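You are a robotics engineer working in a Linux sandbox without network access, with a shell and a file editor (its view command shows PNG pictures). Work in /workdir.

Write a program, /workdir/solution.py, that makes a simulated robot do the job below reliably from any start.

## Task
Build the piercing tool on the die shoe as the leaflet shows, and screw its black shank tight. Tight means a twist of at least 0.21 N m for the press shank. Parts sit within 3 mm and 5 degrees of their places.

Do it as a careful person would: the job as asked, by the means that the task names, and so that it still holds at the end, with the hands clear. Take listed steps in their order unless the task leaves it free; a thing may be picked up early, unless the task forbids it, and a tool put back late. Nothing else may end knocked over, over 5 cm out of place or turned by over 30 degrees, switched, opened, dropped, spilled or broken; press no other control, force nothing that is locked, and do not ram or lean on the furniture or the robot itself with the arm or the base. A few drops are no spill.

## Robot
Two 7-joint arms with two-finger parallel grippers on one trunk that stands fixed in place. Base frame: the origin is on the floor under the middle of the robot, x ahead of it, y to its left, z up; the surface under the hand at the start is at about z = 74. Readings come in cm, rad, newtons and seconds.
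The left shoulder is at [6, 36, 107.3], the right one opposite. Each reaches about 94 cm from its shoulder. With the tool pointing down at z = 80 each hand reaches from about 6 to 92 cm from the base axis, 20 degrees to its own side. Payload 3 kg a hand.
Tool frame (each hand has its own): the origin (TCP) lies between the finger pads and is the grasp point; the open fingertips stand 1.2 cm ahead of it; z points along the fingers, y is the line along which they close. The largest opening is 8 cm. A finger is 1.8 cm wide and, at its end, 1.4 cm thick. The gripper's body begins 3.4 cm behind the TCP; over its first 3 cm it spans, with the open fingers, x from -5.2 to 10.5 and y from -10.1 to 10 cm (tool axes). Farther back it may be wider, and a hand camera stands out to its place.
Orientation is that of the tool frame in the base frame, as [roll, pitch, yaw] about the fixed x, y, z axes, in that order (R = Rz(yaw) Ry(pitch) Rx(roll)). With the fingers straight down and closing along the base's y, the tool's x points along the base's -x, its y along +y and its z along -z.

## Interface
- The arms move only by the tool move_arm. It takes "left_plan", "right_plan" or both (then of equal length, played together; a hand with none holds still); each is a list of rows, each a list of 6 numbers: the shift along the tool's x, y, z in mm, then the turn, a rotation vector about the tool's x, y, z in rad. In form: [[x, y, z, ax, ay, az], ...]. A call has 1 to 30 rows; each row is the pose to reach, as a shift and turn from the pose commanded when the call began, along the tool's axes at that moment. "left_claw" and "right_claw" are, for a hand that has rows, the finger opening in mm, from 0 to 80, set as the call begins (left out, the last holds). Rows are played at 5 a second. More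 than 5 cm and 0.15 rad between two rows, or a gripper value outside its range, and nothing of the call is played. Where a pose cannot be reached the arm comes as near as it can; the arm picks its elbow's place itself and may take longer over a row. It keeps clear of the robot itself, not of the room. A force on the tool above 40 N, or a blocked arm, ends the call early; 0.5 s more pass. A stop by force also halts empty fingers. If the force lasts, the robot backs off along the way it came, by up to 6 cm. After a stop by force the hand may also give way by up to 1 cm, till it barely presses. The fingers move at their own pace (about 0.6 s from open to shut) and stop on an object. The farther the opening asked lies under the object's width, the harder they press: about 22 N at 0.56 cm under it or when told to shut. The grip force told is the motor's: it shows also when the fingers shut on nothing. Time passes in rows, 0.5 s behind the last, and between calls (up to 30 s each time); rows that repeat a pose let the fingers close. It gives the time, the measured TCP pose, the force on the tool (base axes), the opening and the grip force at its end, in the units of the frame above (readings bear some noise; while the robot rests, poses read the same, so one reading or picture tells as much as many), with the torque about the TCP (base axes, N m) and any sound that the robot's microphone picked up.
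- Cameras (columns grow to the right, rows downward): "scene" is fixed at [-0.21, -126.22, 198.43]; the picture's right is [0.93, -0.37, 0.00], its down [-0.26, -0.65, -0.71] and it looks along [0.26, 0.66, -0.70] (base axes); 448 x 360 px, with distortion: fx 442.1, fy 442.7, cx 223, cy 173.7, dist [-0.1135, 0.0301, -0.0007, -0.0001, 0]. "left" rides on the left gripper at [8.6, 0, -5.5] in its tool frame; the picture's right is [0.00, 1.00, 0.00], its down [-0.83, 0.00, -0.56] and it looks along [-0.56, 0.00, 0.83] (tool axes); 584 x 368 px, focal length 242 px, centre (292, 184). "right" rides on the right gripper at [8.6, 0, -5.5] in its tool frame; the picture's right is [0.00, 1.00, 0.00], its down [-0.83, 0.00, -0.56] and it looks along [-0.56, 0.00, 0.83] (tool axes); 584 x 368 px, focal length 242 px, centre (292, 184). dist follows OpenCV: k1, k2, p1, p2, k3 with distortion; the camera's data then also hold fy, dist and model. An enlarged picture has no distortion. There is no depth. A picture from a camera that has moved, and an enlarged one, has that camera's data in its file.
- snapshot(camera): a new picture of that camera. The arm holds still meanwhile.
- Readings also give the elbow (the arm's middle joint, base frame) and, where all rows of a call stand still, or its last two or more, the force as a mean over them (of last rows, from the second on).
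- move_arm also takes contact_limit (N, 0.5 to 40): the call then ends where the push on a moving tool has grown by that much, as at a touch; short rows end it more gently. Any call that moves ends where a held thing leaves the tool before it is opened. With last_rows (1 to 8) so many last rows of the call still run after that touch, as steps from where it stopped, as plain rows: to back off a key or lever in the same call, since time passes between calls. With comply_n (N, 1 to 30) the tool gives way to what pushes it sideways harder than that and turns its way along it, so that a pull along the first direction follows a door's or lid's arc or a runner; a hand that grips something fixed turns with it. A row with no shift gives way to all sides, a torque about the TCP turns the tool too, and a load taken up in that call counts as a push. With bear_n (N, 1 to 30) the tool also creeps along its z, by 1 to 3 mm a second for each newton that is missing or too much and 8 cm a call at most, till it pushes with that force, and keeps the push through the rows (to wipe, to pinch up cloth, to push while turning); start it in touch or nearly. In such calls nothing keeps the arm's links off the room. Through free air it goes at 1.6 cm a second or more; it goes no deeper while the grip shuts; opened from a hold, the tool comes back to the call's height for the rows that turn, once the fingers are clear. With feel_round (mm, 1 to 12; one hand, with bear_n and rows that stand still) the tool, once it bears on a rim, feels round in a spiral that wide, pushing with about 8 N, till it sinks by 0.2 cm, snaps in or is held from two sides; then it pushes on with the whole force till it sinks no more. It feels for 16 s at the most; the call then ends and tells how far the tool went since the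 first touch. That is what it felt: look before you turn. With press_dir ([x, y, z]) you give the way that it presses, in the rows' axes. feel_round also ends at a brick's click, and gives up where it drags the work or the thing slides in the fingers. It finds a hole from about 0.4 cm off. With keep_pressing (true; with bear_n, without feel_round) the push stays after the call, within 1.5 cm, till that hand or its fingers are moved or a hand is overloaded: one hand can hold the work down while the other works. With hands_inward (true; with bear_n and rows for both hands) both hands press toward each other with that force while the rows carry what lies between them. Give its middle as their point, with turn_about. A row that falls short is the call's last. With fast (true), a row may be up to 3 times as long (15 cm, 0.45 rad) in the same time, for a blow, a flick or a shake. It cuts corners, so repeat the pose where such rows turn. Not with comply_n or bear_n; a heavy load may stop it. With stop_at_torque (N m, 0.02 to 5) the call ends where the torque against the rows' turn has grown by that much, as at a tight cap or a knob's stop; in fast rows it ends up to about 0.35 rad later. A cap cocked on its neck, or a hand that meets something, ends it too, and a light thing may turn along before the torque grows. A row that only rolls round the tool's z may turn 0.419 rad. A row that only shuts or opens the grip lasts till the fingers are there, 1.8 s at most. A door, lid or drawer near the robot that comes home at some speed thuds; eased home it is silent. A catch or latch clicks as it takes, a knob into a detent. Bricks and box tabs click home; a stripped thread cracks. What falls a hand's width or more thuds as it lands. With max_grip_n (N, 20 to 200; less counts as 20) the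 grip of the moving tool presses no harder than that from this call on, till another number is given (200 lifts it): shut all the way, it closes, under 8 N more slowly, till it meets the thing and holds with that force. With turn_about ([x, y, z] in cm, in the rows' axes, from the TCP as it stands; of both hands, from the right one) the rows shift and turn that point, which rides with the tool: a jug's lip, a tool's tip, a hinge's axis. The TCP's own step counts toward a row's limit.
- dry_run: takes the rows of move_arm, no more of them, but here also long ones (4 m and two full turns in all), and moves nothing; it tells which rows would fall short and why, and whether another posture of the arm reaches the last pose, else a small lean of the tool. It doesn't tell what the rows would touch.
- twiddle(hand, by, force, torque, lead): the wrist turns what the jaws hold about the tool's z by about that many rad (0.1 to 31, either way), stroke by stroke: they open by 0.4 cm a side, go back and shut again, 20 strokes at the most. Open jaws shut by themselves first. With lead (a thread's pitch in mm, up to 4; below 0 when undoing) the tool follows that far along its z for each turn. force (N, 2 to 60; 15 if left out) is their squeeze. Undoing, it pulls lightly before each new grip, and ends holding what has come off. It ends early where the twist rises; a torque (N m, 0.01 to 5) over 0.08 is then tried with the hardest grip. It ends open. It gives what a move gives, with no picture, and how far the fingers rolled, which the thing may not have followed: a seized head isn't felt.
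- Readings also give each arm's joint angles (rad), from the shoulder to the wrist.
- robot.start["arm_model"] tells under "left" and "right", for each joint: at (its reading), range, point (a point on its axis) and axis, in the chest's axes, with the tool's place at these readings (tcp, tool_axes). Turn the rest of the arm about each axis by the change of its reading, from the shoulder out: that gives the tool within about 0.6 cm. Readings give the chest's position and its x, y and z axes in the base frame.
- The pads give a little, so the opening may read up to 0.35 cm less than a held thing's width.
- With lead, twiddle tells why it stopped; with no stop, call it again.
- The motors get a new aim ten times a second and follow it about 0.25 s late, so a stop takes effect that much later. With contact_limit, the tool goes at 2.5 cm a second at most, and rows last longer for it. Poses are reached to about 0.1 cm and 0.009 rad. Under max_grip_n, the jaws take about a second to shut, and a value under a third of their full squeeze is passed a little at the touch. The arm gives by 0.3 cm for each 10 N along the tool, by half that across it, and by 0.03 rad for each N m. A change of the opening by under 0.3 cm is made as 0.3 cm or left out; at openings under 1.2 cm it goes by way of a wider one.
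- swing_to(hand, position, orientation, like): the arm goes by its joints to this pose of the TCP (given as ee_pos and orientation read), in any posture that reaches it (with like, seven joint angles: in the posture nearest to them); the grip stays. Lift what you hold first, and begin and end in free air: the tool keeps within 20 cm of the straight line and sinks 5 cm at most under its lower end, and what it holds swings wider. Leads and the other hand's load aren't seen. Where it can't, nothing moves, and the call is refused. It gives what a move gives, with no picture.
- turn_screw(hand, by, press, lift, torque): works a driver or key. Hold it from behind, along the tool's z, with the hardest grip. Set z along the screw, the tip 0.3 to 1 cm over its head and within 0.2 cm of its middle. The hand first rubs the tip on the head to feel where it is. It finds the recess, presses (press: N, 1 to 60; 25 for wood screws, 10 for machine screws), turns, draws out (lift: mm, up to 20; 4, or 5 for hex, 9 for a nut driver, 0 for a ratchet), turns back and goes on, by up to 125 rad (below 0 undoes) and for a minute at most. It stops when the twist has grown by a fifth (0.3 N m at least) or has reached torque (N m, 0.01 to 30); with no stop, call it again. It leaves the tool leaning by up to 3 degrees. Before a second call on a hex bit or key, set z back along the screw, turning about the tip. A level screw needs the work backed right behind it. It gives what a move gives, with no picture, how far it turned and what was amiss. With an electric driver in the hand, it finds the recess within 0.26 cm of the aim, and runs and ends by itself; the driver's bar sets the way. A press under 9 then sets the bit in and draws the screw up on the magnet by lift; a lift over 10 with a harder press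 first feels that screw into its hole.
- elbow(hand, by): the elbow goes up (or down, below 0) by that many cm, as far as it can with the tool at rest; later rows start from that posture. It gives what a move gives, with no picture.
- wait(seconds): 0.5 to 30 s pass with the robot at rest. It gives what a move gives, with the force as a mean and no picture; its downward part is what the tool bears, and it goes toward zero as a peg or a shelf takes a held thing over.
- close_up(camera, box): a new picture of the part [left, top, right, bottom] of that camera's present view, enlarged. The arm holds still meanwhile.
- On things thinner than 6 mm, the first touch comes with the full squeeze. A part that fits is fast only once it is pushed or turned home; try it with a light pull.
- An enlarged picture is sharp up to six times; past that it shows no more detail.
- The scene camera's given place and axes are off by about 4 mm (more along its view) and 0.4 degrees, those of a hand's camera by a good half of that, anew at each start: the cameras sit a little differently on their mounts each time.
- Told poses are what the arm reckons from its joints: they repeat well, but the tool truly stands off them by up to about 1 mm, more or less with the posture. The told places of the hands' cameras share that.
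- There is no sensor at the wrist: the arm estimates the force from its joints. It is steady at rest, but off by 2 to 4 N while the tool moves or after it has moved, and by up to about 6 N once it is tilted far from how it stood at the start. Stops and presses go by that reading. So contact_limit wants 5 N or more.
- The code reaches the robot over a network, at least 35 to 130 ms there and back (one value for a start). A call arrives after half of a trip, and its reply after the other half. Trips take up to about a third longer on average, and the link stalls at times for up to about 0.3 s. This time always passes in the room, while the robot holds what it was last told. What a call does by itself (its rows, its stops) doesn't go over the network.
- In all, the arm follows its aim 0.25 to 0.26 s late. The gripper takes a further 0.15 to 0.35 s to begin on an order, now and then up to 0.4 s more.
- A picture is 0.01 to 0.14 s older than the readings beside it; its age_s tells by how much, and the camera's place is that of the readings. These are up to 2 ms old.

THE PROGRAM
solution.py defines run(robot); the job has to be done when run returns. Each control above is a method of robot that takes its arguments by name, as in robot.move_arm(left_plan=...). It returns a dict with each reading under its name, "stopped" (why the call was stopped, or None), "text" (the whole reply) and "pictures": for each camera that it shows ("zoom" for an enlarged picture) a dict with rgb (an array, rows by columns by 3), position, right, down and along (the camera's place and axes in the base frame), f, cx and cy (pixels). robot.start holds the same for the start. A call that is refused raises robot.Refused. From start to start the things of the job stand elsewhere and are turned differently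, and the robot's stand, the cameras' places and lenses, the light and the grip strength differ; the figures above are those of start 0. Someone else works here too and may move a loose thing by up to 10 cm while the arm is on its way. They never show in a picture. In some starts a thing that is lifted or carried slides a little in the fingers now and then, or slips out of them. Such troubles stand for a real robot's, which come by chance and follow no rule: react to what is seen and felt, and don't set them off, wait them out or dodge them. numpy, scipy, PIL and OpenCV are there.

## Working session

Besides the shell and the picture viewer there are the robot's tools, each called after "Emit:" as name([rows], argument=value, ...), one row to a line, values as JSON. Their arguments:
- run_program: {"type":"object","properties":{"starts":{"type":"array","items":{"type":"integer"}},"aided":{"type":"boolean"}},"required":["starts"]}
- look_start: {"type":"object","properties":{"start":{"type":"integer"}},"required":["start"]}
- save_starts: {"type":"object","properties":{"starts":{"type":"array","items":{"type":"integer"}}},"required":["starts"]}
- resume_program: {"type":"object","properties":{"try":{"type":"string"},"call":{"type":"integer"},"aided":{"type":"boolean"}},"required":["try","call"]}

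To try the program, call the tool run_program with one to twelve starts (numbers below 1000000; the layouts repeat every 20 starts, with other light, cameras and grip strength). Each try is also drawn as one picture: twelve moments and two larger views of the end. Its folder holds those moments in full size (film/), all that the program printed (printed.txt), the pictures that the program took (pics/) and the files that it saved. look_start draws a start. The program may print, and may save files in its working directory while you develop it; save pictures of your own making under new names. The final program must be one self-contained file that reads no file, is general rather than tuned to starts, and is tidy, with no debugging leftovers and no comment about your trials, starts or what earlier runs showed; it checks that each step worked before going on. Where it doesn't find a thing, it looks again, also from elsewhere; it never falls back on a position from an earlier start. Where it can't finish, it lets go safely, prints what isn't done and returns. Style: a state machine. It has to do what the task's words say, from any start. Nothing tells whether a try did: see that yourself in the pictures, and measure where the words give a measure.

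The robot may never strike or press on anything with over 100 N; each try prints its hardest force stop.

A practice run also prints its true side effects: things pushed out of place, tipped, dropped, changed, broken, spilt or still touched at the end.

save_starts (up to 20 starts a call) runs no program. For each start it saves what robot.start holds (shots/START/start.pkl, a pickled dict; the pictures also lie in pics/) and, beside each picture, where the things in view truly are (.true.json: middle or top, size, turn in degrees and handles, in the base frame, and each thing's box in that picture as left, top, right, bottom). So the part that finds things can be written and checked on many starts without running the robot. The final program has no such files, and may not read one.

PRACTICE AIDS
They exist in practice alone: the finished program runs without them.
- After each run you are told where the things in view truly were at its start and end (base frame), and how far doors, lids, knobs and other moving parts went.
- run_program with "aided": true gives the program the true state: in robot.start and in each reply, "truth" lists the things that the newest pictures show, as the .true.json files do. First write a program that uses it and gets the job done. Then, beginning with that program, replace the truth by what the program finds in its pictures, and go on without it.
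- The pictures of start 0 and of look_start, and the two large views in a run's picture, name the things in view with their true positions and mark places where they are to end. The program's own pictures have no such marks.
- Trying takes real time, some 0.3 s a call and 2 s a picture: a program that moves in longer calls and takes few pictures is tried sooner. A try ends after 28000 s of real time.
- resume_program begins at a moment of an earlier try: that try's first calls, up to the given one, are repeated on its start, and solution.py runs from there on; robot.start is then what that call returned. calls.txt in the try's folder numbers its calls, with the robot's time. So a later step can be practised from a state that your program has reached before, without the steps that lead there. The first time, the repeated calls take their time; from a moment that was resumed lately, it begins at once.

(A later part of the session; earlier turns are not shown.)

```bash
cd /workdir && cat src/c_finder.py src/d_hand.py
```

```text
# ------------------------------------------------------------------------------- finding things


@lru_cache
def marks(kind, lying):
    """Some edges that show from above, on a thing that rests at the origin: lengthwise ones and crosswise ones."""
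    thing = Thing(kind, kind.resting((0, 0, 0), 0, lying))
    found = []
    for eye in 40 * Z + 15 * np.array([X, -X, Y, -Y]):
        points, directions = kind.shape.edges(apply(inverse(thing.pose), eye))
        points, directions = apply(thing.pose, points), directions @ thing.pose[:3, :3].T
        shows = ~thing.hides(points, eye) & (abs(directions[:, 2]) < 0.9) & (points[:, 2] < 13)
        found.append(np.c_[points, heading(directions.T)][shows])
    found = np.random.default_rng(0).permutation(np.concatenate(found))
    lengthwise = np.cos(2 * found[:, 3]) > 0
    return [found[group][:32 if kind.round else 50] for group in (lengthwise, ~lengthwise)]


class Relief:
    """The edges of several views, laid on level planes. A thing's edges coincide only at their true height."""

    CELL, LEVEL, DIRECTIONS = 0.2, 0.3, 8
    DARKNESS = DIRECTIONS       # the one response that is not an edge's

    def __init__(self, views, floor, bounds=None):
        self.floor = floor
        self.plans = [self.from_above(view) for view in views]
        corners = np.concatenate([corners for _, corners, _ in self.plans]) if bounds is None else bounds[:, :2]
        self.low = corners.min(0) - 4
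        self.size = ((corners.max(0) + 4 - self.low) / self.CELL).astype(int)
        self.fields, self.responses = {}, {}

    def from_above(self, view):
        """The view on the floor's plane, rows along x and columns along y: edge field, darkness, validity."""
        height, width = view.rgb.shape[:2]
        pixels = lattice([0, width - 1], [0, height - 1]).astype(np.float32)
        rays = np.c_[(pixels - view.centre) / view.focal, np.ones(4)] @ view.camera[:3, :3].T
        corners = view.eye[:2] + rays[:, :2] * (self.floor - view.eye[2]) / rays[:, 2:]
        cells = ((corners - corners.min(0)) * 2 / self.CELL)[:, ::-1].astype(np.float32)
        warp, size = cv2.getPerspectiveTransform(pixels, cells), tuple(cells.max(0).astype(int).tolist())
        image = cv2.warpPerspective(view.rgb, warp, size, borderMode=cv2.BORDER_REPLICATE)
        valid = cv2.warpPerspective(np.ones((height, width), np.float32), warp, size)
        darkness = np.clip(1.6 - 2.5 * image[..., 0] / np.float32(np.median(view.rgb[..., 0]) + 1), -1, 1)
        layers = np.dstack([edge_field(gradient(image, 1.4), 0.035), darkness, np.ones_like(valid)])
        return view.eye, corners, layers * valid[..., None]

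    def field(self, level):
        if level not in self.fields:
            total = np.zeros((*self.size, 4), np.float32)
            for eye, corners, layers in self.plans:
                stretch = (eye[2] - self.floor) / (eye[2] - self.floor - level * self.LEVEL)
                row, column = (eye[:2] + (self.low - eye[:2]) * stretch - corners.min(0)) * 2 / self.CELL
                total += cv2.warpAffine(layers, np.array([[2 * stretch, 0, column], [0, 2 * stretch, row]]),
                                        total.shape[1::-1], flags=cv2.INTER_LINEAR | cv2.WARP_INVERSE_MAP)
            self.fields[level] = total[..., :3] / np.maximum(total[..., 3:], 2)
        return self.fields[level]

    def nearest_direction(self, angles):
        return np.round(angles * self.DIRECTIONS / np.pi).astype(int) % self.DIRECTIONS

    def response(self, level, direction):
        """For each cell, in hundredths, how clearly an edge runs through it in that direction."""
        if (level, direction) not in self.responses:
            angle = 2 * np.pi * direction / self.DIRECTIONS
            mix = Z if direction == self.DARKNESS else np.cos(angle) * X - np.sin(angle) * Y
            self.responses[level, direction] = (self.field(level) @ np.float32(100 * mix)).astype(np.int16)
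        return self.responses[level, direction]

    def votes(self, points, directions):
        """For each cell, the mean response to these points of a thing that stands there."""
        total = np.zeros(self.size, np.int16)
        cells = np.round(points / (self.CELL, self.CELL, self.LEVEL)).astype(int)
        for (*offset, level), direction in zip(cells.tolist(), directions.tolist()):
            here, there = (tuple(slice(max(0, way * by), max(0, size + min(0, way * by)))
                                 for by, size in zip(offset, self.size)) for way in (-1, 1))
            total[here] += self.response(level, direction)[there]
        return total / np.float32(100 * len(points))

    def guesses(self, kind, lying, count):
        """The likeliest poses of a thing that rests on the floor, each with its vote."""
        span = 0.0 if kind.round and not lying else 0.7 if kind is LEAFLET else np.pi
        span *= 2 if lying and not kind.reversible else 1
        steps = max(1, int(span * norm(marks(kind, lying)[0][:, :2], axis=1).max() / 0.4))
        best, best_yaw = np.zeros((2, *self.size), np.float32)
        for yaw in (np.arange(steps) / steps - 0.5) * span:
            one, other = (self.votes(group[:, :3] @ turn(yaw).T, self.nearest_direction(group[:, 3] + yaw))
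                          for group in marks(kind, lying))
            votes = (2 * np.minimum(one, other) + one + other) / 4
            if kind.shade == BLACK:
                inside = Thing(kind, kind.resting((0, 0, 0), yaw, lying)).filling[::3]
                votes = 0.78 * votes + 0.22 * self.votes(inside, np.full(len(inside), self.DARKNESS))
            best_yaw[votes > best] = yaw
            best = np.maximum(best, votes)
        rows, columns = np.nonzero((best == maximum_filter(best, 9)) & (best > 0.1))
        peaks = sorted(zip(rows, columns), key=lambda peak: -best[peak])[:count]
        return [(best[peak], Thing(kind, kind.resting(np.r_[self.low + self.CELL * np.array(peak), self.floor],
                                                      best_yaw[peak], lying))) for peak in peaks]
# --------------------------------------------------------------------------------------- hands


def told_camera(picture):
    axes = np.column_stack([picture["right"], picture["down"], picture["along"]])
    return make_pose(picture["position"], Rotation.from_matrix(axes).as_matrix())


class Hand:
    """One arm with its gripper and camera."""

    ROW_SHIFT, ROW_TURN, MOST_ROWS = 4.2, 0.13, 30
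    WRIST = np.array([0, 0, -21.0])     # in the tool frame
    UPPER_ARM, FOREARM, WRIST_LINK, FOREARM_KINK = 32.7, 39.3, 8.8, 0.21

    def __init__(self, robot, side):
        self.robot, self.side = robot, side
        self.sign = 1 if side == "left" else -1
        self.reading = robot.start
        self.aim = self.pose                                             # the pose last commanded
        model = robot.start["arm_model"][side]
        self.shoulder = np.add(robot.start["chest position"], model["point"][0])
        self.wrist_middle = self.sign * np.mean(model["range"][6])       # as a yaw, from the arm's bearing
        self.rest = tool_pose(self.shoulder + (32, self.sign * 26, 2))
        self.rest_joints = None
        self.whole_view = robot.start["pictures"][side]
        self.mount = inverse(self.pose) @ told_camera(self.whole_view)   # told camera in the tool frame
        self.offset = np.zeros(3)                                        # told camera's error, base frame
        self.lens = np.eye(4)                                            # true camera in the told one's frame
        self.shoe = None                                                 # the shoe's pose as this arm sees it

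    def read(self, name):
        return self.reading[f"{self.side}_{name}"]

    @property
    def pose(self):
        return make_pose(self.read("ee_pos"), Rotation.from_euler("xyz", self.read("orientation")).as_matrix())

    @property
    def opening(self):
        return self.read("opening")

    def bearing(self, pose):
        """The direction in which the arm reaches out to this pose."""
        return heading(apply(pose, self.WRIST) - self.shoulder)

    def wrist_bend(self, pose):
        """About the angle from the forearm to the tool with the elbow upright: below 0, it is bent outward."""
        offset = apply(pose, self.WRIST) - self.shoulder
        span = norm(offset[:2])
        tilt = np.arctan2(-pose[:2, 2] @ offset[:2] / span, -pose[2, 2])
        out, up = span - self.WRIST_LINK * np.cos(tilt), offset[2] + self.WRIST_LINK * np.sin(tilt)
        far = np.hypot(out, up)
        corner = np.arccos(np.clip((self.FOREARM ** 2 + far ** 2 - self.UPPER_ARM ** 2) / (2 * self.FOREARM * far), -1, 1))
        return np.arctan2(up, out) - corner - self.FOREARM_KINK + np.pi / 2 + tilt

    def strain(self, pose):
        """How awkward a pose is for this arm: 0 for an easy one, about 1 near its limits."""
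        span = norm((apply(pose, self.WRIST) - self.shoulder)[:2])
        yaw, pitch, _ = tool_angles(pose)
        askew = wrap(yaw - self.bearing(pose))
        twist = abs(wrap(askew - self.wrist_middle))
        excess = ((38 - span) / 10, (span - 64) / 14, (twist - 1.6) / 0.7, (-0.2 - self.wrist_bend(pose)) / 0.25)
        return sum(max(0, part) ** 2 for part in excess) + 0.1 * twist + 0.1 * askew ** 2 * (abs(pitch) > 0.3)

    def coordinates(self, pose, wrist):
        """Position and angles, with the yaw counted so that the last joint comes nearest to this angle."""
        yaw, pitch, roll = tool_angles(pose)
        near = self.bearing(pose) + wrist
        return np.r_[pose[:3, 3], near + wrap(yaw - near), pitch, roll]

    def between(self, poses, shift=ROW_SHIFT):
        """Evenly spaced poses from the commanded pose through all of these."""
        path, start = [], self.coordinates(self.aim, self.sign * self.read("joint angles")[6])
        for pose in poses:
            end = self.coordinates(pose, self.wrist_middle)
            if abs(wrap(end[3] - start[3])) < 0.1 and norm((end - start)[:2]) < 5:
                end[3] = start[3] + wrap(end[3] - start[3])
            count = int(np.ceil(max(norm((end - start)[:3]) / shift, norm((end - start)[3:]) / self.ROW_TURN, 1e-6)))
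            path += [tool_pose(point[:3], *point[3:]) for point in np.linspace(start, end, count + 1)[1:]]
            start = end
        return path

    def plan(self, path):
        steps = [as_step(inverse(self.aim) @ pose) for pose in path]
        return {f"{self.side}_plan": [np.r_[10 * step[:3], step[3:]].tolist() for step in steps]}

    def note(self, reading):
        """Takes in the reply to a call after which the commanded pose is where the tool is."""
        self.reading = reading
        self.aim = self.pose

    def command(self, path, **options):
        """One call of move_arm; False if it ended early."""
        self.note(self.robot.move_arm(**self.plan(path), **options))
        if self.reading["stopped"] or "out of reach" in self.reading["text"]:
            return False
        lag = as_step(inverse(path[-1]) @ self.pose)
        self.aim = path[-1] @ nudge(0.3 * lag * (norm(lag[:3]) < 0.25))
        return True

    def move(self, *poses, shift=ROW_SHIFT, settle=0, **options):
        """Goes through the poses; False if the robot stopped on the way."""
        path = self.between(poses, shift)
        path += [path[-1]] * settle
        return all(self.command(path[first:first + self.MOST_ROWS], **options)
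                   for first in range(0, len(path), self.MOST_ROWS))

    def reaches(self, poses):
        path = self.between(poses)
        path = path[::-(len(path) // 24 + 1)][::-1]
        return "every row is in reach" in self.robot.dry_run(**self.plan(path))["text"]

    def set_fingers(self, opening, **options):
        self.command([self.aim], **{f"{self.side}_claw": float(np.clip(10 * opening, 0, 80))}, **options)

    def park(self, height):
        """Goes up to that height and aside, and into its usual posture."""
        arrived = self.move(raised_to(self.aim, max(self.aim[2, 3], height)), self.rest)
        joints = self.read("joint angles")
        self.rest_joints = self.rest_joints or joints
        if not arrived or abs(np.subtract(joints, self.rest_joints)).max() > 0.4:
            angles = Rotation.from_matrix(self.rest[:3, :3]).as_euler("xyz")
            self.note(self.robot.swing_to(hand=self.side, position=self.rest[:3, 3].tolist(),
                                          orientation=angles.tolist(), like=self.rest_joints))

    def view_of(self, picture):
        told = shifted(told_camera(picture), -self.offset)
        return View(picture, told @ self.lens, told @ inverse(self.mount), self.opening)

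    def picture(self, box):
        return self.robot.close_up(camera=self.side, box=[float(side) for side in box])["pictures"]["zoom"]

    def box_round(self, points, margin):
        """The part of the camera's present view that shows these points with a margin round them."""
        view = View(self.whole_view, self.pose @ self.mount @ self.lens, self.pose, self.opening)
        pixels = view.project((np.reshape(points, (-1, 1, 3)) + margin * np.r_[np.eye(3), -np.eye(3)]).reshape(-1, 3))
        whole = np.array(view.rgb.shape[1::-1], float)
        low, high = np.clip(pixels.min(0), 0, whole), np.clip(pixels.max(0), 0, whole)
        size = whole * np.clip(((high - low) / whole).max(), 1 / 6, 1)
        corner = np.clip((low + high - size) / 2, 0, whole - size)
        return np.r_[corner, corner + size]

    def look(self, points, margin):
        return self.view_of(self.picture(self.box_round(points, margin)))

    def calibrate(self, shots, shoe):
        """Finds the camera's true place on the hand, and the shoe's, from (picture, tool pose) pairs."""
        told = [told_camera(picture) for picture, _ in shots]
        tools = [tool for _, tool in shots]
        tilt = Rotation.from_matrix([(inverse(t) @ c)[:3, :3] for t, c in zip(tools, told)]).mean().as_matrix()
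        system = np.concatenate([np.c_[camera[:3, :3] @ tilt.T, np.eye(3)] for camera in told])
        gaps = np.concatenate([(camera - tool)[:3, 3] for camera, tool in zip(told, tools)])
        place, self.offset = np.linalg.lstsq(system, gaps, rcond=None)[0].reshape(2, 3)
        self.mount, self.lens = make_pose(place, tilt), np.eye(4)

        seen = []
        for picture, _ in shots:
            view = self.view_of(picture)
            sighting = Sighting(Thing(SHOE, shoe), [view]).search([X, Y], 1.0, Z, 0.02)
            sighting.search([X, Y, Z], 0.5).refine([0.2, 0.2, 0.3, 0.01, 0.01, 0.01])
            if sighting.score > 0.3:
                edges = sighting.shown[0][1]
                seen.append((view, edges, view.match(sighting.pose, edges, 2)))
        if len(seen) < 0.7 * len(shots):
            return False
        spread = np.array([0.2] * 3 + [0.004] * 3 + [1.0] * 3 + [0.001, 0.001, 0.03])

        def errors(trial):
            step = trial * spread
            return np.concatenate([
                edge_errors(view, view.camera @ inverse(nudge(step[:6])) @ inverse(view.camera)
                            @ shoe @ nudge(step[6:]), edges, found) for view, edges, found in seen] + [6 * trial])

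        step = least_squares(errors, np.zeros(12)).x * spread
        self.lens, self.shoe = nudge(step[:6]), shoe @ nudge(step[6:])
        return True
```

```bash
cd /workdir && cat src/e_bench.py
```

```text
# ------------------------------------------------------------------------------ room and grasps

SPARE = 1.2                 # how much wider than a part the fingers open to take it
SLACK = 0.7                 # and to let it go
SCOOP = -0.56               # the pitch at which a lying part is taken, to be stood up
LEAN = 0.45                 # the pitch at which a part close to the shoulder can still be reached
SEAT, STAND, MOVE, DRAG = "seat", "stand", "move", "drag"       # what the hand goes to a part for


@dataclass(eq=False)
class Grasp:
    part: Thing
    aim: str
    tool: np.ndarray        # the tool's pose in the part's frame
    cost: float = 0.0
    pitch: float = 0.0
    skew: float = 0.0       # the fingers come down turned by this much, and turn the part as they shut
    by_ends: bool = False

    @property
    def pose(self):
        pose = self.part.pose @ self.tool @ spin(self.skew)
        return tool_pose(pose[:3, 3], tool_angles(pose)[0], self.pitch)

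    @property
    def width(self):
        return self.part.kind.shape.height if self.by_ends else self.part.kind.width

    @property
    def opening(self):
        if self.aim == DRAG:
            return 0.0 if self.part.kind.round else 1.6
        return round((self.width + SPARE) / np.cos(self.skew) + 1.8 * abs(np.tan(self.skew)), 1)


def grasps(part):
    """The ways to take a part as it rests now."""
    kind, height = part.kind, part.kind.shape.height
    if not part.lying:
        if kind.round:
            places = [(0, yaw) for yaw in np.arange(24) * np.pi / 12]
        else:
            places = list(product(np.arange(-6, 7) * 0.65, (0, np.pi)))
        return ([Grasp(part, SEAT if abs(x) < 3.5 else MOVE, tool_pose((x, 0, kind.grip), yaw), 0.15 * x ** 2)
                 for x, yaw in places]
                + [Grasp(part, MOVE, tool_pose((x, 0, max(kind.grip, 1.6)), yaw, LEAN), 1 + 0.15 * x ** 2, LEAN)
                   for x, yaw in places[::3]])

    def from_above(along, yaw, pitch=0.0):
        point = apply(part.pose, along * Z)
        point[2] = part.outline[:, 2].min() + (1.7 if pitch else 1.45)
        return inverse(part.pose) @ tool_pose(point, yaw, pitch)

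    ways = []
    for up in (1, -1) if kind.reversible else (1,):
        along, yaw = kind.scoop if up > 0 else height - kind.scoop, heading(-up * part.pose[:3, 2])
        ways.append(Grasp(part, STAND, from_above(along, yaw, SCOOP), pitch=SCOOP))
        for side in (0, np.pi):
            ways += [Grasp(part, MOVE, from_above(along, yaw + side), 0.8 + 3 * abs(skew), skew=skew)
                     for skew in (0, -0.3, 0.3, -0.6, 0.6)]
            if height + SPARE < 8:
                ways.append(Grasp(part, MOVE, from_above(height / 2, yaw + side + np.pi / 2), 1.6, by_ends=True))
    return ways


def touches(part):
    """The ways to set the fingertips on top of a part, to drag it."""
    top = part.outline[:, 2].max() if part.kind.round else part.pose[2, 3] + part.kind.shape.slab[2]
    along = heading(part.pose[:3, 2 if part.lying else 0])
    return [Grasp(part, DRAG, inverse(part.pose) @ tool_pose(np.r_[part.middle[:2], top + FINGERTIP] + aside, yaw),
                  norm(aside))
            for yaw in along + np.arange(8) * np.pi / 4
            for aside in np.outer((0, -0.6, 0.6), turn(along) @ Y)]


class Bench:
    """What stands where, and how much room that leaves."""

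    def __init__(self):
        self.things = []
        self.top = 74.0     # height of the table
        self.area = None    # corners of the part of the table over which the parts were laid out

    def all_of(self, kind):
        return [thing for thing in self.things if thing.kind is kind]

    def besides(self, *things):
        return [thing for thing in self.things if thing not in things]

    def lacking(self):
        """The kinds of which fewer are known than there must be."""
        return [kind for kind in (SHOE, LEAFLET, BLOCK, *LEAFLET_ORDER)
                if len(self.all_of(kind)) < max(1, len(kind.seats))]

    @property
    def shoe(self):
        return self.all_of(SHOE)[0]

    def seat(self, kind, x):
        return self.shoe.pose @ make_pose((x, 0, kind.seat))

    def finished_tool(self, before=None):
        """The parts in their seats: all, or those that go in before this kind."""
        count = STEPS.index((before, before.seats[0])) if before else len(STEPS)
        return [Thing(kind, self.seat(kind, x), True) for kind, x in STEPS[:count]]

    def take_stock(self, views, kinds=(LEAFLET, BLOCK, *LEAFLET_ORDER), least=SEEN):
        """Forgets the loose things that the views show to be gone, and finds those that lack."""
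        for thing in [thing for thing in self.things if thing.loose or thing.kind is BLOCK]:
            sighting = self.sight(thing, views)
            if sighting.well_shown and sighting.belief < GONE:
                self.things.remove(thing)
        for thing, view in product(self.things, views):
            view.explain(thing)
        table = Relief(views, self.top)
        for small, bar, count in ((False, SURE, 4), (False, least, 10), (True, SURE, 6), (True, least, 24)):
            wanted = [kind for kind in self.lacking() if kind in kinds and kind.round == small]
            found = [(prior * sighting.belief, prior, sighting)
                     for prior, sighting in self.candidates(wanted, views, table, count)]
            for belief, prior, sighting in sorted(found, key=lambda entry: -entry[0]):
                thing = Thing(sighting.kind, sighting.pose)
                if belief > bar and thing.kind in self.lacking() and not self.taken(thing):
                    if prior * sighting.belief > bar:
                        self.things.append(thing)
                        for view in views:
                            view.explain(thing)

    def candidates(self, kinds, views, table, count):
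        """Fits of these kinds to the views, each with a weight for how likely its place is.

        They are sought on the table, on other things and in the holes that take them.
        """
        floors = [table] + [Relief(views, thing.pose[2, 3] + thing.kind.shape.slab[2], thing.outline)
                            for thing in self.things if kinds and not (thing.kind.round or thing.lying)]
        for kind in kinds:
            for lying in (False, True) if kind.round else (False,):
                guesses = [guess for floor in floors for guess in floor.guesses(kind, lying, 3 * count)]
                guesses = [thing for _, thing in sorted(guesses, key=lambda guess: -guess[0])
                           if self.supported(thing) and not self.taken(thing)]
                for thing in guesses[:count]:
                    yield 0.75 if kind is PILLAR and not lying else 1.0, self.sight(thing, views)
            for block, x in product(self.all_of(BLOCK), BLOCK_X) if kind is PILLAR else ():
                yield 1.4, self.sight(Thing(kind, block.pose @ make_pose((x, 0, 0.6))), views)
            for x in kind.seats if self.all_of(SHOE) else ():
                way = kind.entry - kind.seat
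                halfway = Thing(kind, shifted(self.seat(kind, x), way / 2 * Z))
                yield 1.3, Sighting(halfway, views, self.things).search([Z], way / 2 + 0.2)

    def sight(self, thing, views):
        turns = thing.lying or not thing.kind.round
        views = [view for view in views if view.covers(view.project(thing.outline)).any()]
        sighting = Sighting(thing, views, self.besides(thing))
        return sighting.search([X, Y], 0.4, Z, turns * 0.4 / thing.kind.shape.extent)

    def supported(self, thing):
        foot = np.r_[thing.middle[:2], thing.outline[:, 2].min() - 0.3]
        return foot[2] < self.top or any(other.distance(foot) < 0 for other in self.things)

    def taken(self, thing):
        """Whether something else fills the room that this thing would need."""
        return any(other.contains(thing.filling).mean() > (0.3 if (thing.kind, other.kind) == (PILLAR, BLOCK) else 0.1)
                   for other in self.things)

    @staticmethod
    def gaps(points, things, most=3.0):
        low, high = points.min(0), points.max(0)
        gaps = [most]
        for thing in things:
            if box_distance(thing.middle, low, high) < thing.kind.shape.extent + most:
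                gaps.append(min(most, thing.distance(points).min()))
        return np.array(gaps)

    def crowding(self, pose, opening, things, least=0.25):
        """0 where the gripper has ample room, more as it has less, infinite where it would touch."""
        skin = apply(pose, gripper_skin(opening))
        gaps = self.gaps(skin, things, 2.5)
        if gaps.min() < least or skin[:, 2].min() < self.top + 0.05:
            return np.inf
        return 3 * ((1 - gaps / 2.5) ** 3).sum()

    def lowest_clear(self, home, kind, things):
        """The tool pose over home that is as low as the things round it allow."""
        skin = gripper_skin(kind.width + SLACK)
        lift = -0.15
        while lift < 12:
            gap = self.gaps(apply(shifted(home, lift * Z), skin), things, 1.0).min()
            if gap > 0.24:
                break
            lift += max(0.1, 0.24 - gap)
        return shifted(home, lift * Z)

    def clear_height(self, pose, skin, things, margin):
        """The least height of this pose at which its skin is well clear of the things and the table."""
        points = apply(pose, skin)
        lift = self.top + margin - points[:, 2].min()
        while (gap := self.gaps(points + lift * Z, things).min()) < 1.8:
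            lift += max(0.6, 1.8 - gap)
        return pose[2, 3] + lift

    def free_grasps(self, part, things, ways=grasps):
        """The grasps for which there is room, each with its cost."""
        free = []
        for grasp in ways(part):
            grasp.cost += self.crowding(grasp.pose, grasp.opening, things)
            if grasp.aim == SEAT and not part.kind.round:
                home = self.seat(part.kind, 0) @ grasp.tool
                if self.lowest_clear(home, part.kind, self.finished_tool(part.kind))[2, 3] > home[2, 3] + 0.35:
                    grasp.aim = MOVE
            grasp.cost += 3 * (grasp.aim == MOVE and not part.lying)
            if grasp.cost < np.inf:
                free.append(grasp)
        return free

    def awkwardness(self, part, things):
        """The cost of the best plain grasp among these things."""
        return min([grasp.cost for grasp in self.free_grasps(part, things) if not grasp.skew] + [np.inf])

    def will_be_hemmed_in(self, part):
        """Whether the growing tool would leave no room to take this part when its turn comes."""
        fixed = [thing for thing in self.things if not thing.kind.seats]
        return self.awkwardness(part, fixed + self.finished_tool(part.kind)) > self.awkwardness(part, fixed) + 2

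    def way_out(self, touch):
        """The shift by which a part is best dragged to where it can be gripped, or None."""
        part, others = touch.part, self.besides(touch.part)
        points = np.r_[apply(part.pose, part.kind.shape.surface), apply(touch.pose, gripper_skin(touch.opening))]
        least = np.minimum([thing.distance(points).min() - 0.1 for thing in others], 0.5)
        options = []
        for angle in np.arange(12) * np.pi / 6:
            for length in range(1, 10):
                shift = length * turn(angle) @ X
                moved = Thing(part.kind, shifted(part.pose, shift))
                if (np.array([thing.distance(points + shift).min() for thing in others]) < least).any():
                    break
                if length % 3 == 0 and self.supported(moved) and box_distance(moved.middle[:2], *self.area) < 1:
                    options.append((self.awkwardness(moved, others) + 0.1 * length, shift))
        cost, shift = min(options, key=lambda option: option[0], default=(np.inf, None))
        return shift if cost < np.inf else None

    def spots(self, part, lying):
        """Poses in which the part could rest on a clear piece of the table, each with a cost."""
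        others = self.besides(part) + self.finished_tool()
        low, high = self.area
        places = lattice(np.arange(low[0], high[0], 3.0), np.arange(low[1], high[1], 3.0), [self.top])
        for yaw in np.arange(16) * np.pi / 8:
            pose = part.kind.resting((0, 0, 0), yaw, lying)
            points = places[:, None] + Thing(part.kind, pose).outline[::5]
            room = np.min([thing.distance(points).min(1) for thing in others], axis=0)
            inside = -box_distance(points[..., :2], low, high).max(1)
            costs = 0.15 * np.maximum(0, 13 - room) + 0.3 * np.maximum(0, 5 - inside)
            costs += 0.01 * norm(places - part.middle, axis=1)
            for index in np.flatnonzero((room > 2) & (inside > 1)):
                yield costs[index], shifted(pose, places[index])
```

```bash
cd /workdir && head -300 src/f_job.py
```

```text
# ------------------------------------------------------------------------------------- the job

TIGHT, TWIST = 0.23, 0.3    # N m: what counts as tight, and what is aimed at; the task asks for 0.21
THREAD_PITCH = 1.5          # mm


class Setback(Exception):
    """A step did not work out; the job goes on after a fresh look."""


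class Job:
    """A state machine: each state is a method that returns the next one."""

    MOST_SETBACKS, MOST_PICKS = 12, 16      # in one step of the leaflet

    def __init__(self, robot):
        self.robot = robot
        self.hands = [Hand(robot, "left"), Hand(robot, "right")]
        self.hand = None        # the hand at work; the other one is parked
        self.bench = Bench()
        self.steps = list(STEPS)
        self.grasp = None       # how the part being worked on is taken
        self.grip = None        # its pose in the tool frame, while it is held
        self.spin = 0.0         # the turn about its own axis with which it goes in
        self.shots = []         # the pictures of the first survey
        self.setbacks = []      # what has gone wrong in the present step
        self.tried = []         # the hands and poses with which its parts have been gone for

    def run(self):
        state = self.survey
        while state:
            state = self.step(state)

    def step(self, state):
        ending = state in (self.give_up, self.finish)
        if len(self.setbacks) > self.MOST_SETBACKS and not ending:
            return self.give_up
        try:
            return state()
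        except (Setback, self.robot.Refused) as setback:
            self.setbacks.append(str(setback))
            return None if ending else self.recover

    @property
    def part(self):
        return self.grasp and self.grasp.part

    @property
    def others(self):
        return self.bench.besides(self.part)

    # ---- getting about

    def route(self, goal):
        """Straight up, across as low as the things on the way allow, and straight down to the goal."""
        hand = self.hand
        skin, things, margin, stride = gripper_skin(round(hand.opening))[::2], self.bench.things, 8.0, 4.0
        if self.grip is not None:
            skin, things = np.r_[skin, apply(self.grip, self.part.kind.shape.surface)], self.others
            margin, stride = 2.5, 3.0
        stops = [hand.aim, raised_to(goal, hand.aim[2, 3])]
        if norm((stops[1] - stops[0])[:2, 3]) > 12:     # the long way is made well out from the robot
            stops[1:1] = [shifted(pose, max(0, 36 - pose[0, 3]) * X) for pose in stops]
        path = [hand.aim] + hand.between(stops[1:], stride)
        heights = np.array([self.bench.clear_height(pose, skin, things, margin) for pose in path])
        heights[[0, -1]] = np.maximum(heights[[0, -1]], (hand.aim[2, 3], goal[2, 3]))
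        apart = abs(np.subtract.outer(np.arange(len(path)), np.arange(len(path))))
        heights = (heights - 2.5 * np.maximum(0, apart - 1)).max(1)
        return [raised_to(pose, height) for pose, height in zip(path, heights)] + [goal]

    def go(self, *poses, **options):
        arrived = self.hand.move(*poses, **options)
        if self.grip is not None and not self.holding():
            raise Setback(f"the {self.part.kind.name} slipped out")
        if not arrived:
            raise Setback("the arm was stopped on its way")

    def travel(self, goal):
        self.go(*self.route(goal), settle=1)

    def reaches(self, *poses):
        """Whether the hand gets through these poses, and could then go a little lower and lean a little more."""
        beyond = tool_pose(poses[-1][:3, 3] - Z, *tool_angles(poses[-1]) * (1, 1.1, 1))
        return self.hand.reaches([*self.route(poses[0]), *poses[1:], beyond])

    def park(self, hand):
        hand.park(self.bench.top + 30)

    def rise(self, height, **options):
        """Goes straight up, if the TCP is less high than that over the table."""
        aim = self.hand.aim
        return self.hand.move(raised_to(aim, max(aim[2, 3], self.bench.top + height)), **options)

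    def use(self, hand):
        if self.hand not in (None, hand):
            self.park(self.hand)
        self.hand = hand
        if hand.shoe is not None:
            correction = hand.shoe @ inverse(self.bench.shoe.pose)
            for thing in self.bench.things:
                thing.pose = correction @ thing.pose
            self.bench.top = hand.shoe[2, 3]

    # ---- looking

    def shoot_from(self, x, y, pitch, height=40):
        """A picture of the table from a camera at that place, the fingers cut off."""
        hand = self.hand
        leaning = tool_pose((0, 0, 0), 0, pitch)
        hand.move(shifted(leaning, (x, y, self.bench.top + height) - apply(leaning, hand.mount[:3, 3])), settle=2)
        return hand, hand.picture((110, 20, 474, 250))

    def sweep(self):
        """Pictures of the whole table, from other places after each setback."""
        shots = []
        aside, height = (0, 6, -6)[len(self.setbacks) % 3], (40, 36)[len(self.setbacks) % 2]
        stations = [(33, 0.42), (44, 0.25), (53, 0.08)]
        for hand in sorted(self.hands, key=lambda hand: hand is not self.hand):
            self.use(hand)
            self.rise(30)
            shots += [self.shoot_from(x, hand.sign * 36 + aside, pitch, height) for x, pitch in stations]
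            shots += [self.shoot_from(x, hand.sign * 12 + aside, pitch, height) for x, pitch in stations[::-1]]
        return shots

    def take_stock(self, shots, **options):
        self.bench.take_stock([hand.view_of(picture) for hand, picture in shots], **options)

    def survey(self):
        for hand in self.hands:
            self.park(hand)
            hand.shoe = None
        self.bench = Bench()
        self.shots = self.sweep()
        self.take_stock(self.shots, kinds=[SHOE])
        if not self.bench.all_of(SHOE):
            raise Setback("the die shoe was not found")
        return self.calibrate

    def calibrate(self):
        """Each hand looks at the shoe's holes from several sides, to learn where its camera truly sits."""
        for hand in sorted(self.hands, key=lambda hand: hand is not self.hand):
            self.use(hand)
            shoe, shots = self.bench.shoe.pose, []
            for yaw, pitch, height in ((0, 0.55, 18), (-1.6, 0, 17), (0, 0, 12), (1.1, 0, 17), (0, -0.2, 17)):
                pose = tool_pose(shoe[:3, 3] + height * Z, hand.bearing(shoe) + hand.sign * yaw, pitch)
                hand.move(pose, settle=3)
                for side in (-1, 1):
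                    holes = apply(shoe, np.array([(side * x, 0, 2.8) for x in (PUNCH_X[1], PILLAR_X[1])]))
                    shots.append((hand.picture(hand.box_round(holes, 2.0)), hand.pose))
            if not hand.calibrate(shots, shoe):
                raise Setback("the die shoe could not be measured")
            self.bench.shoe.pose, self.bench.top = hand.shoe, hand.shoe[2, 3]
        return self.find_parts

    def find_parts(self):
        self.take_stock(self.shots)
        if self.bench.lacking():
            raise Setback(f"the {self.bench.lacking()[0].name} was not found")
        places = np.array([thing.middle[:2] for thing in self.bench.things if thing.kind is not LEAFLET])
        self.bench.area = places.min(0), places.max(0)
        return self.next_step

    def look_at(self, thing):
        """Close views of a thing from where the hand is."""
        if thing.kind.round:
            return [self.hand.look(thing.outline, 1.2)]
        along = thing.kind.shape.creases[0, :, 0]
        return [self.hand.look(thing.outline[side * along > -1], 0.8) for side in (-1, 1)]

    def measure(self, thing, reach):
        """Looks closely at a loose thing and updates its pose."""
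        sighting = Sighting(thing, self.look_at(thing), self.bench.besides(thing))
        turns = thing.lying or not thing.kind.round
        sighting.search([X, Y], reach, Z, turns * reach / thing.kind.shape.extent)
        lean = 0.02 if thing.kind is PILLAR else 0.002
        sighting.refine([0.3, 0.3, 0.03, lean, lean, 0.05 * turns])
        if sighting.score < SEEN:
            raise Setback(f"the {thing.kind.name} is not where it was")
        thing.pose = sighting.pose

    def holding(self):
        return self.grip is not None and -0.8 < self.hand.opening - self.grasp.width < 0.5

    def measure_grip(self):
        """Looks at how the part sits between the fingers; False if it cannot be made out."""
        kind = self.part.kind
        squash = np.diag([1, min(1, (self.hand.opening + 0.1) / self.grasp.width) if kind is SPRING else 1, 1, 1])
        fits = []
        for reach, swing in ((0.8, 0.1), (2.4, 0.6)):
            view = self.hand.look(Thing(kind, self.hand.pose @ self.grip).outline, reach + 0.2)
            across, closing, along = view.tool[:3, :3].T
            sighting = Sighting(Thing(kind, view.tool @ squash @ self.grip), [view])
            sighting.search([across, along], reach, closing, swing)
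            sighting.refine([0.2, 0.03, 0.2, 0.005, 0.05, 0.005], view.tool)
            fits.append((sighting.score, inverse(view.tool @ squash) @ sighting.pose))
            if sighting.score > 0.6:
                break
        score, grip = max(fits, key=lambda fit: fit[0])
        if score > SEEN:
            self.grip = grip
        return score > SEEN

    # ---- picking

    def next_step(self):
        if not self.steps:
            return self.finish
        if self.bench.lacking():
            raise Setback(f"the {self.bench.lacking()[0].name} was not found")
        kind = self.steps[0][0]
        if len(self.tried) >= self.MOST_PICKS:
            self.setbacks.append(f"the {kind.name} could not be got into a good grip")
            return self.give_up
        parts = [part for part in self.bench.all_of(kind) if part.loose]
        for step in self.steps[:len(parts)]:
            for part in parts:
                offset = (part.pose - self.bench.seat(*step))[:3, 3]
                if norm(offset[:2]) < 0.5 and not part.lying:
                    self.steps.sort(key=lambda other: other != step)
                    self.grasp = Grasp(part, SEAT, tool_pose(kind.grip * Z))
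                    return self.resume
        if self.steps[0] == (PILLAR, PILLAR_X[0]):
            for part in self.bench.things:
                if part.loose and part.kind is not PILLAR and self.bench.will_be_hemmed_in(part):
                    if self.choose([part], MOVE):
                        return self.approach
        if self.choose(parts) or self.choose(self.in_the_way(parts[0]), MOVE) or self.choose(parts, DRAG):
            return self.approach
        raise Setback(f"there is no way to take the {kind.name}")

    def resume(self):
        """Goes on with a part that was found in or over its seat."""
        part, seat = self.part, self.seat()
        self.use(min(self.hands, key=lambda hand: hand.strain(tool_pose(seat[:3, 3]))))
        if part.kind in (BUTTON, PILLAR):
            return self.press
        if part.kind is SHANK:
            return self.screw
        if part.pose[2, 3] < seat[2, 3] + 0.5 and len(self.setbacks) < 3:
            self.hand.set_fingers(8)
            self.travel(tool_pose(np.r_[seat[:2, 3], self.bench.top + 21], (0.8, -0.8)[len(self.setbacks) % 2]))
            return self.check
        if self.choose([part]):
            return self.approach
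        raise Setback(f"there is no way to take the {part.kind.name}")

    def in_the_way(self, part):
        """The loose things without which there would be room to take this part."""
        return [thing for thing in self.bench.besides(part) if thing.loose and thing.distance(part.middle) < 14
                and self.bench.free_grasps(part, self.bench.besides(part, thing))]

    def choose(self, parts, aim=None):
        """Settles on a hand and a grasp for one of these parts; False if there is none."""
        options = []
        for part in parts:
            for grasp in self.bench.free_grasps(part, self.bench.besides(part), touches if aim == DRAG else grasps):
                if aim and grasp.aim == SEAT:
                    grasp.aim = aim
                for hand in self.hands:
                    cost = grasp.cost + hand.strain(grasp.pose) + 0.25 * (hand is not self.hand)
                    cost += sum(1.5 for other, pose in self.tried
                                if other is hand and np.allclose(pose, grasp.pose, atol=0.3))
                    if grasp.aim == SEAT:
                        cost += hand.strain(tool_pose(self.seat()[:3, 3]))
                    options.append((cost, hand, grasp))
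        for _, hand, grasp in sorted(options, key=lambda option: option[0]):
            self.use(hand)
            if self.reaches(self.lookout(grasp), shifted(grasp.pose, 4.5 * Z), grasp.pose):
                self.grasp = grasp
                self.tried.append((hand, grasp.pose))
                return True
        return False

    def lookout(self, grasp):
        """The pose over a grasp from which the part is first measured."""
        x, y, z = grasp.pose[:3, 3]
        return tool_pose((x, y, max(self.bench.top + 15, z + 7)), tool_angles(grasp.pose)[0], max(0, grasp.pitch))

    def approach(self):
        self.hand.set_fingers(self.grasp.opening)
        self.travel(self.lookout(self.grasp))
        self.measure(self.part, 1.0)
        return self.drag if self.grasp.aim == DRAG else self.take

    def drag(self):
        """Draws a part that no finger fits beside into the open, with the fingertips on its top."""
        hand, part, pose = self.hand, self.part, self.grasp.pose
        shift = self.bench.way_out(self.grasp)
        if shift is None:
            raise Setback(f"the {part.kind.name} is boxed in")
        self.go(shifted(pose, Z))
        hand.move(shifted(pose, -0.45 * Z), shift=0.25, settle=1)
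        self.go(shifted(hand.aim, shift), shift=0.5)
        part.pose = shifted(part.pose, shift)
        self.go(shifted(hand.aim, 3 * Z), raised_to(hand.aim, self.bench.top + 17.5), settle=1)
        return self.next_step

    def take(self):
        hand, part = self.hand, self.part
        self.go(shifted(self.grasp.pose, 4.5 * Z), settle=1)
```

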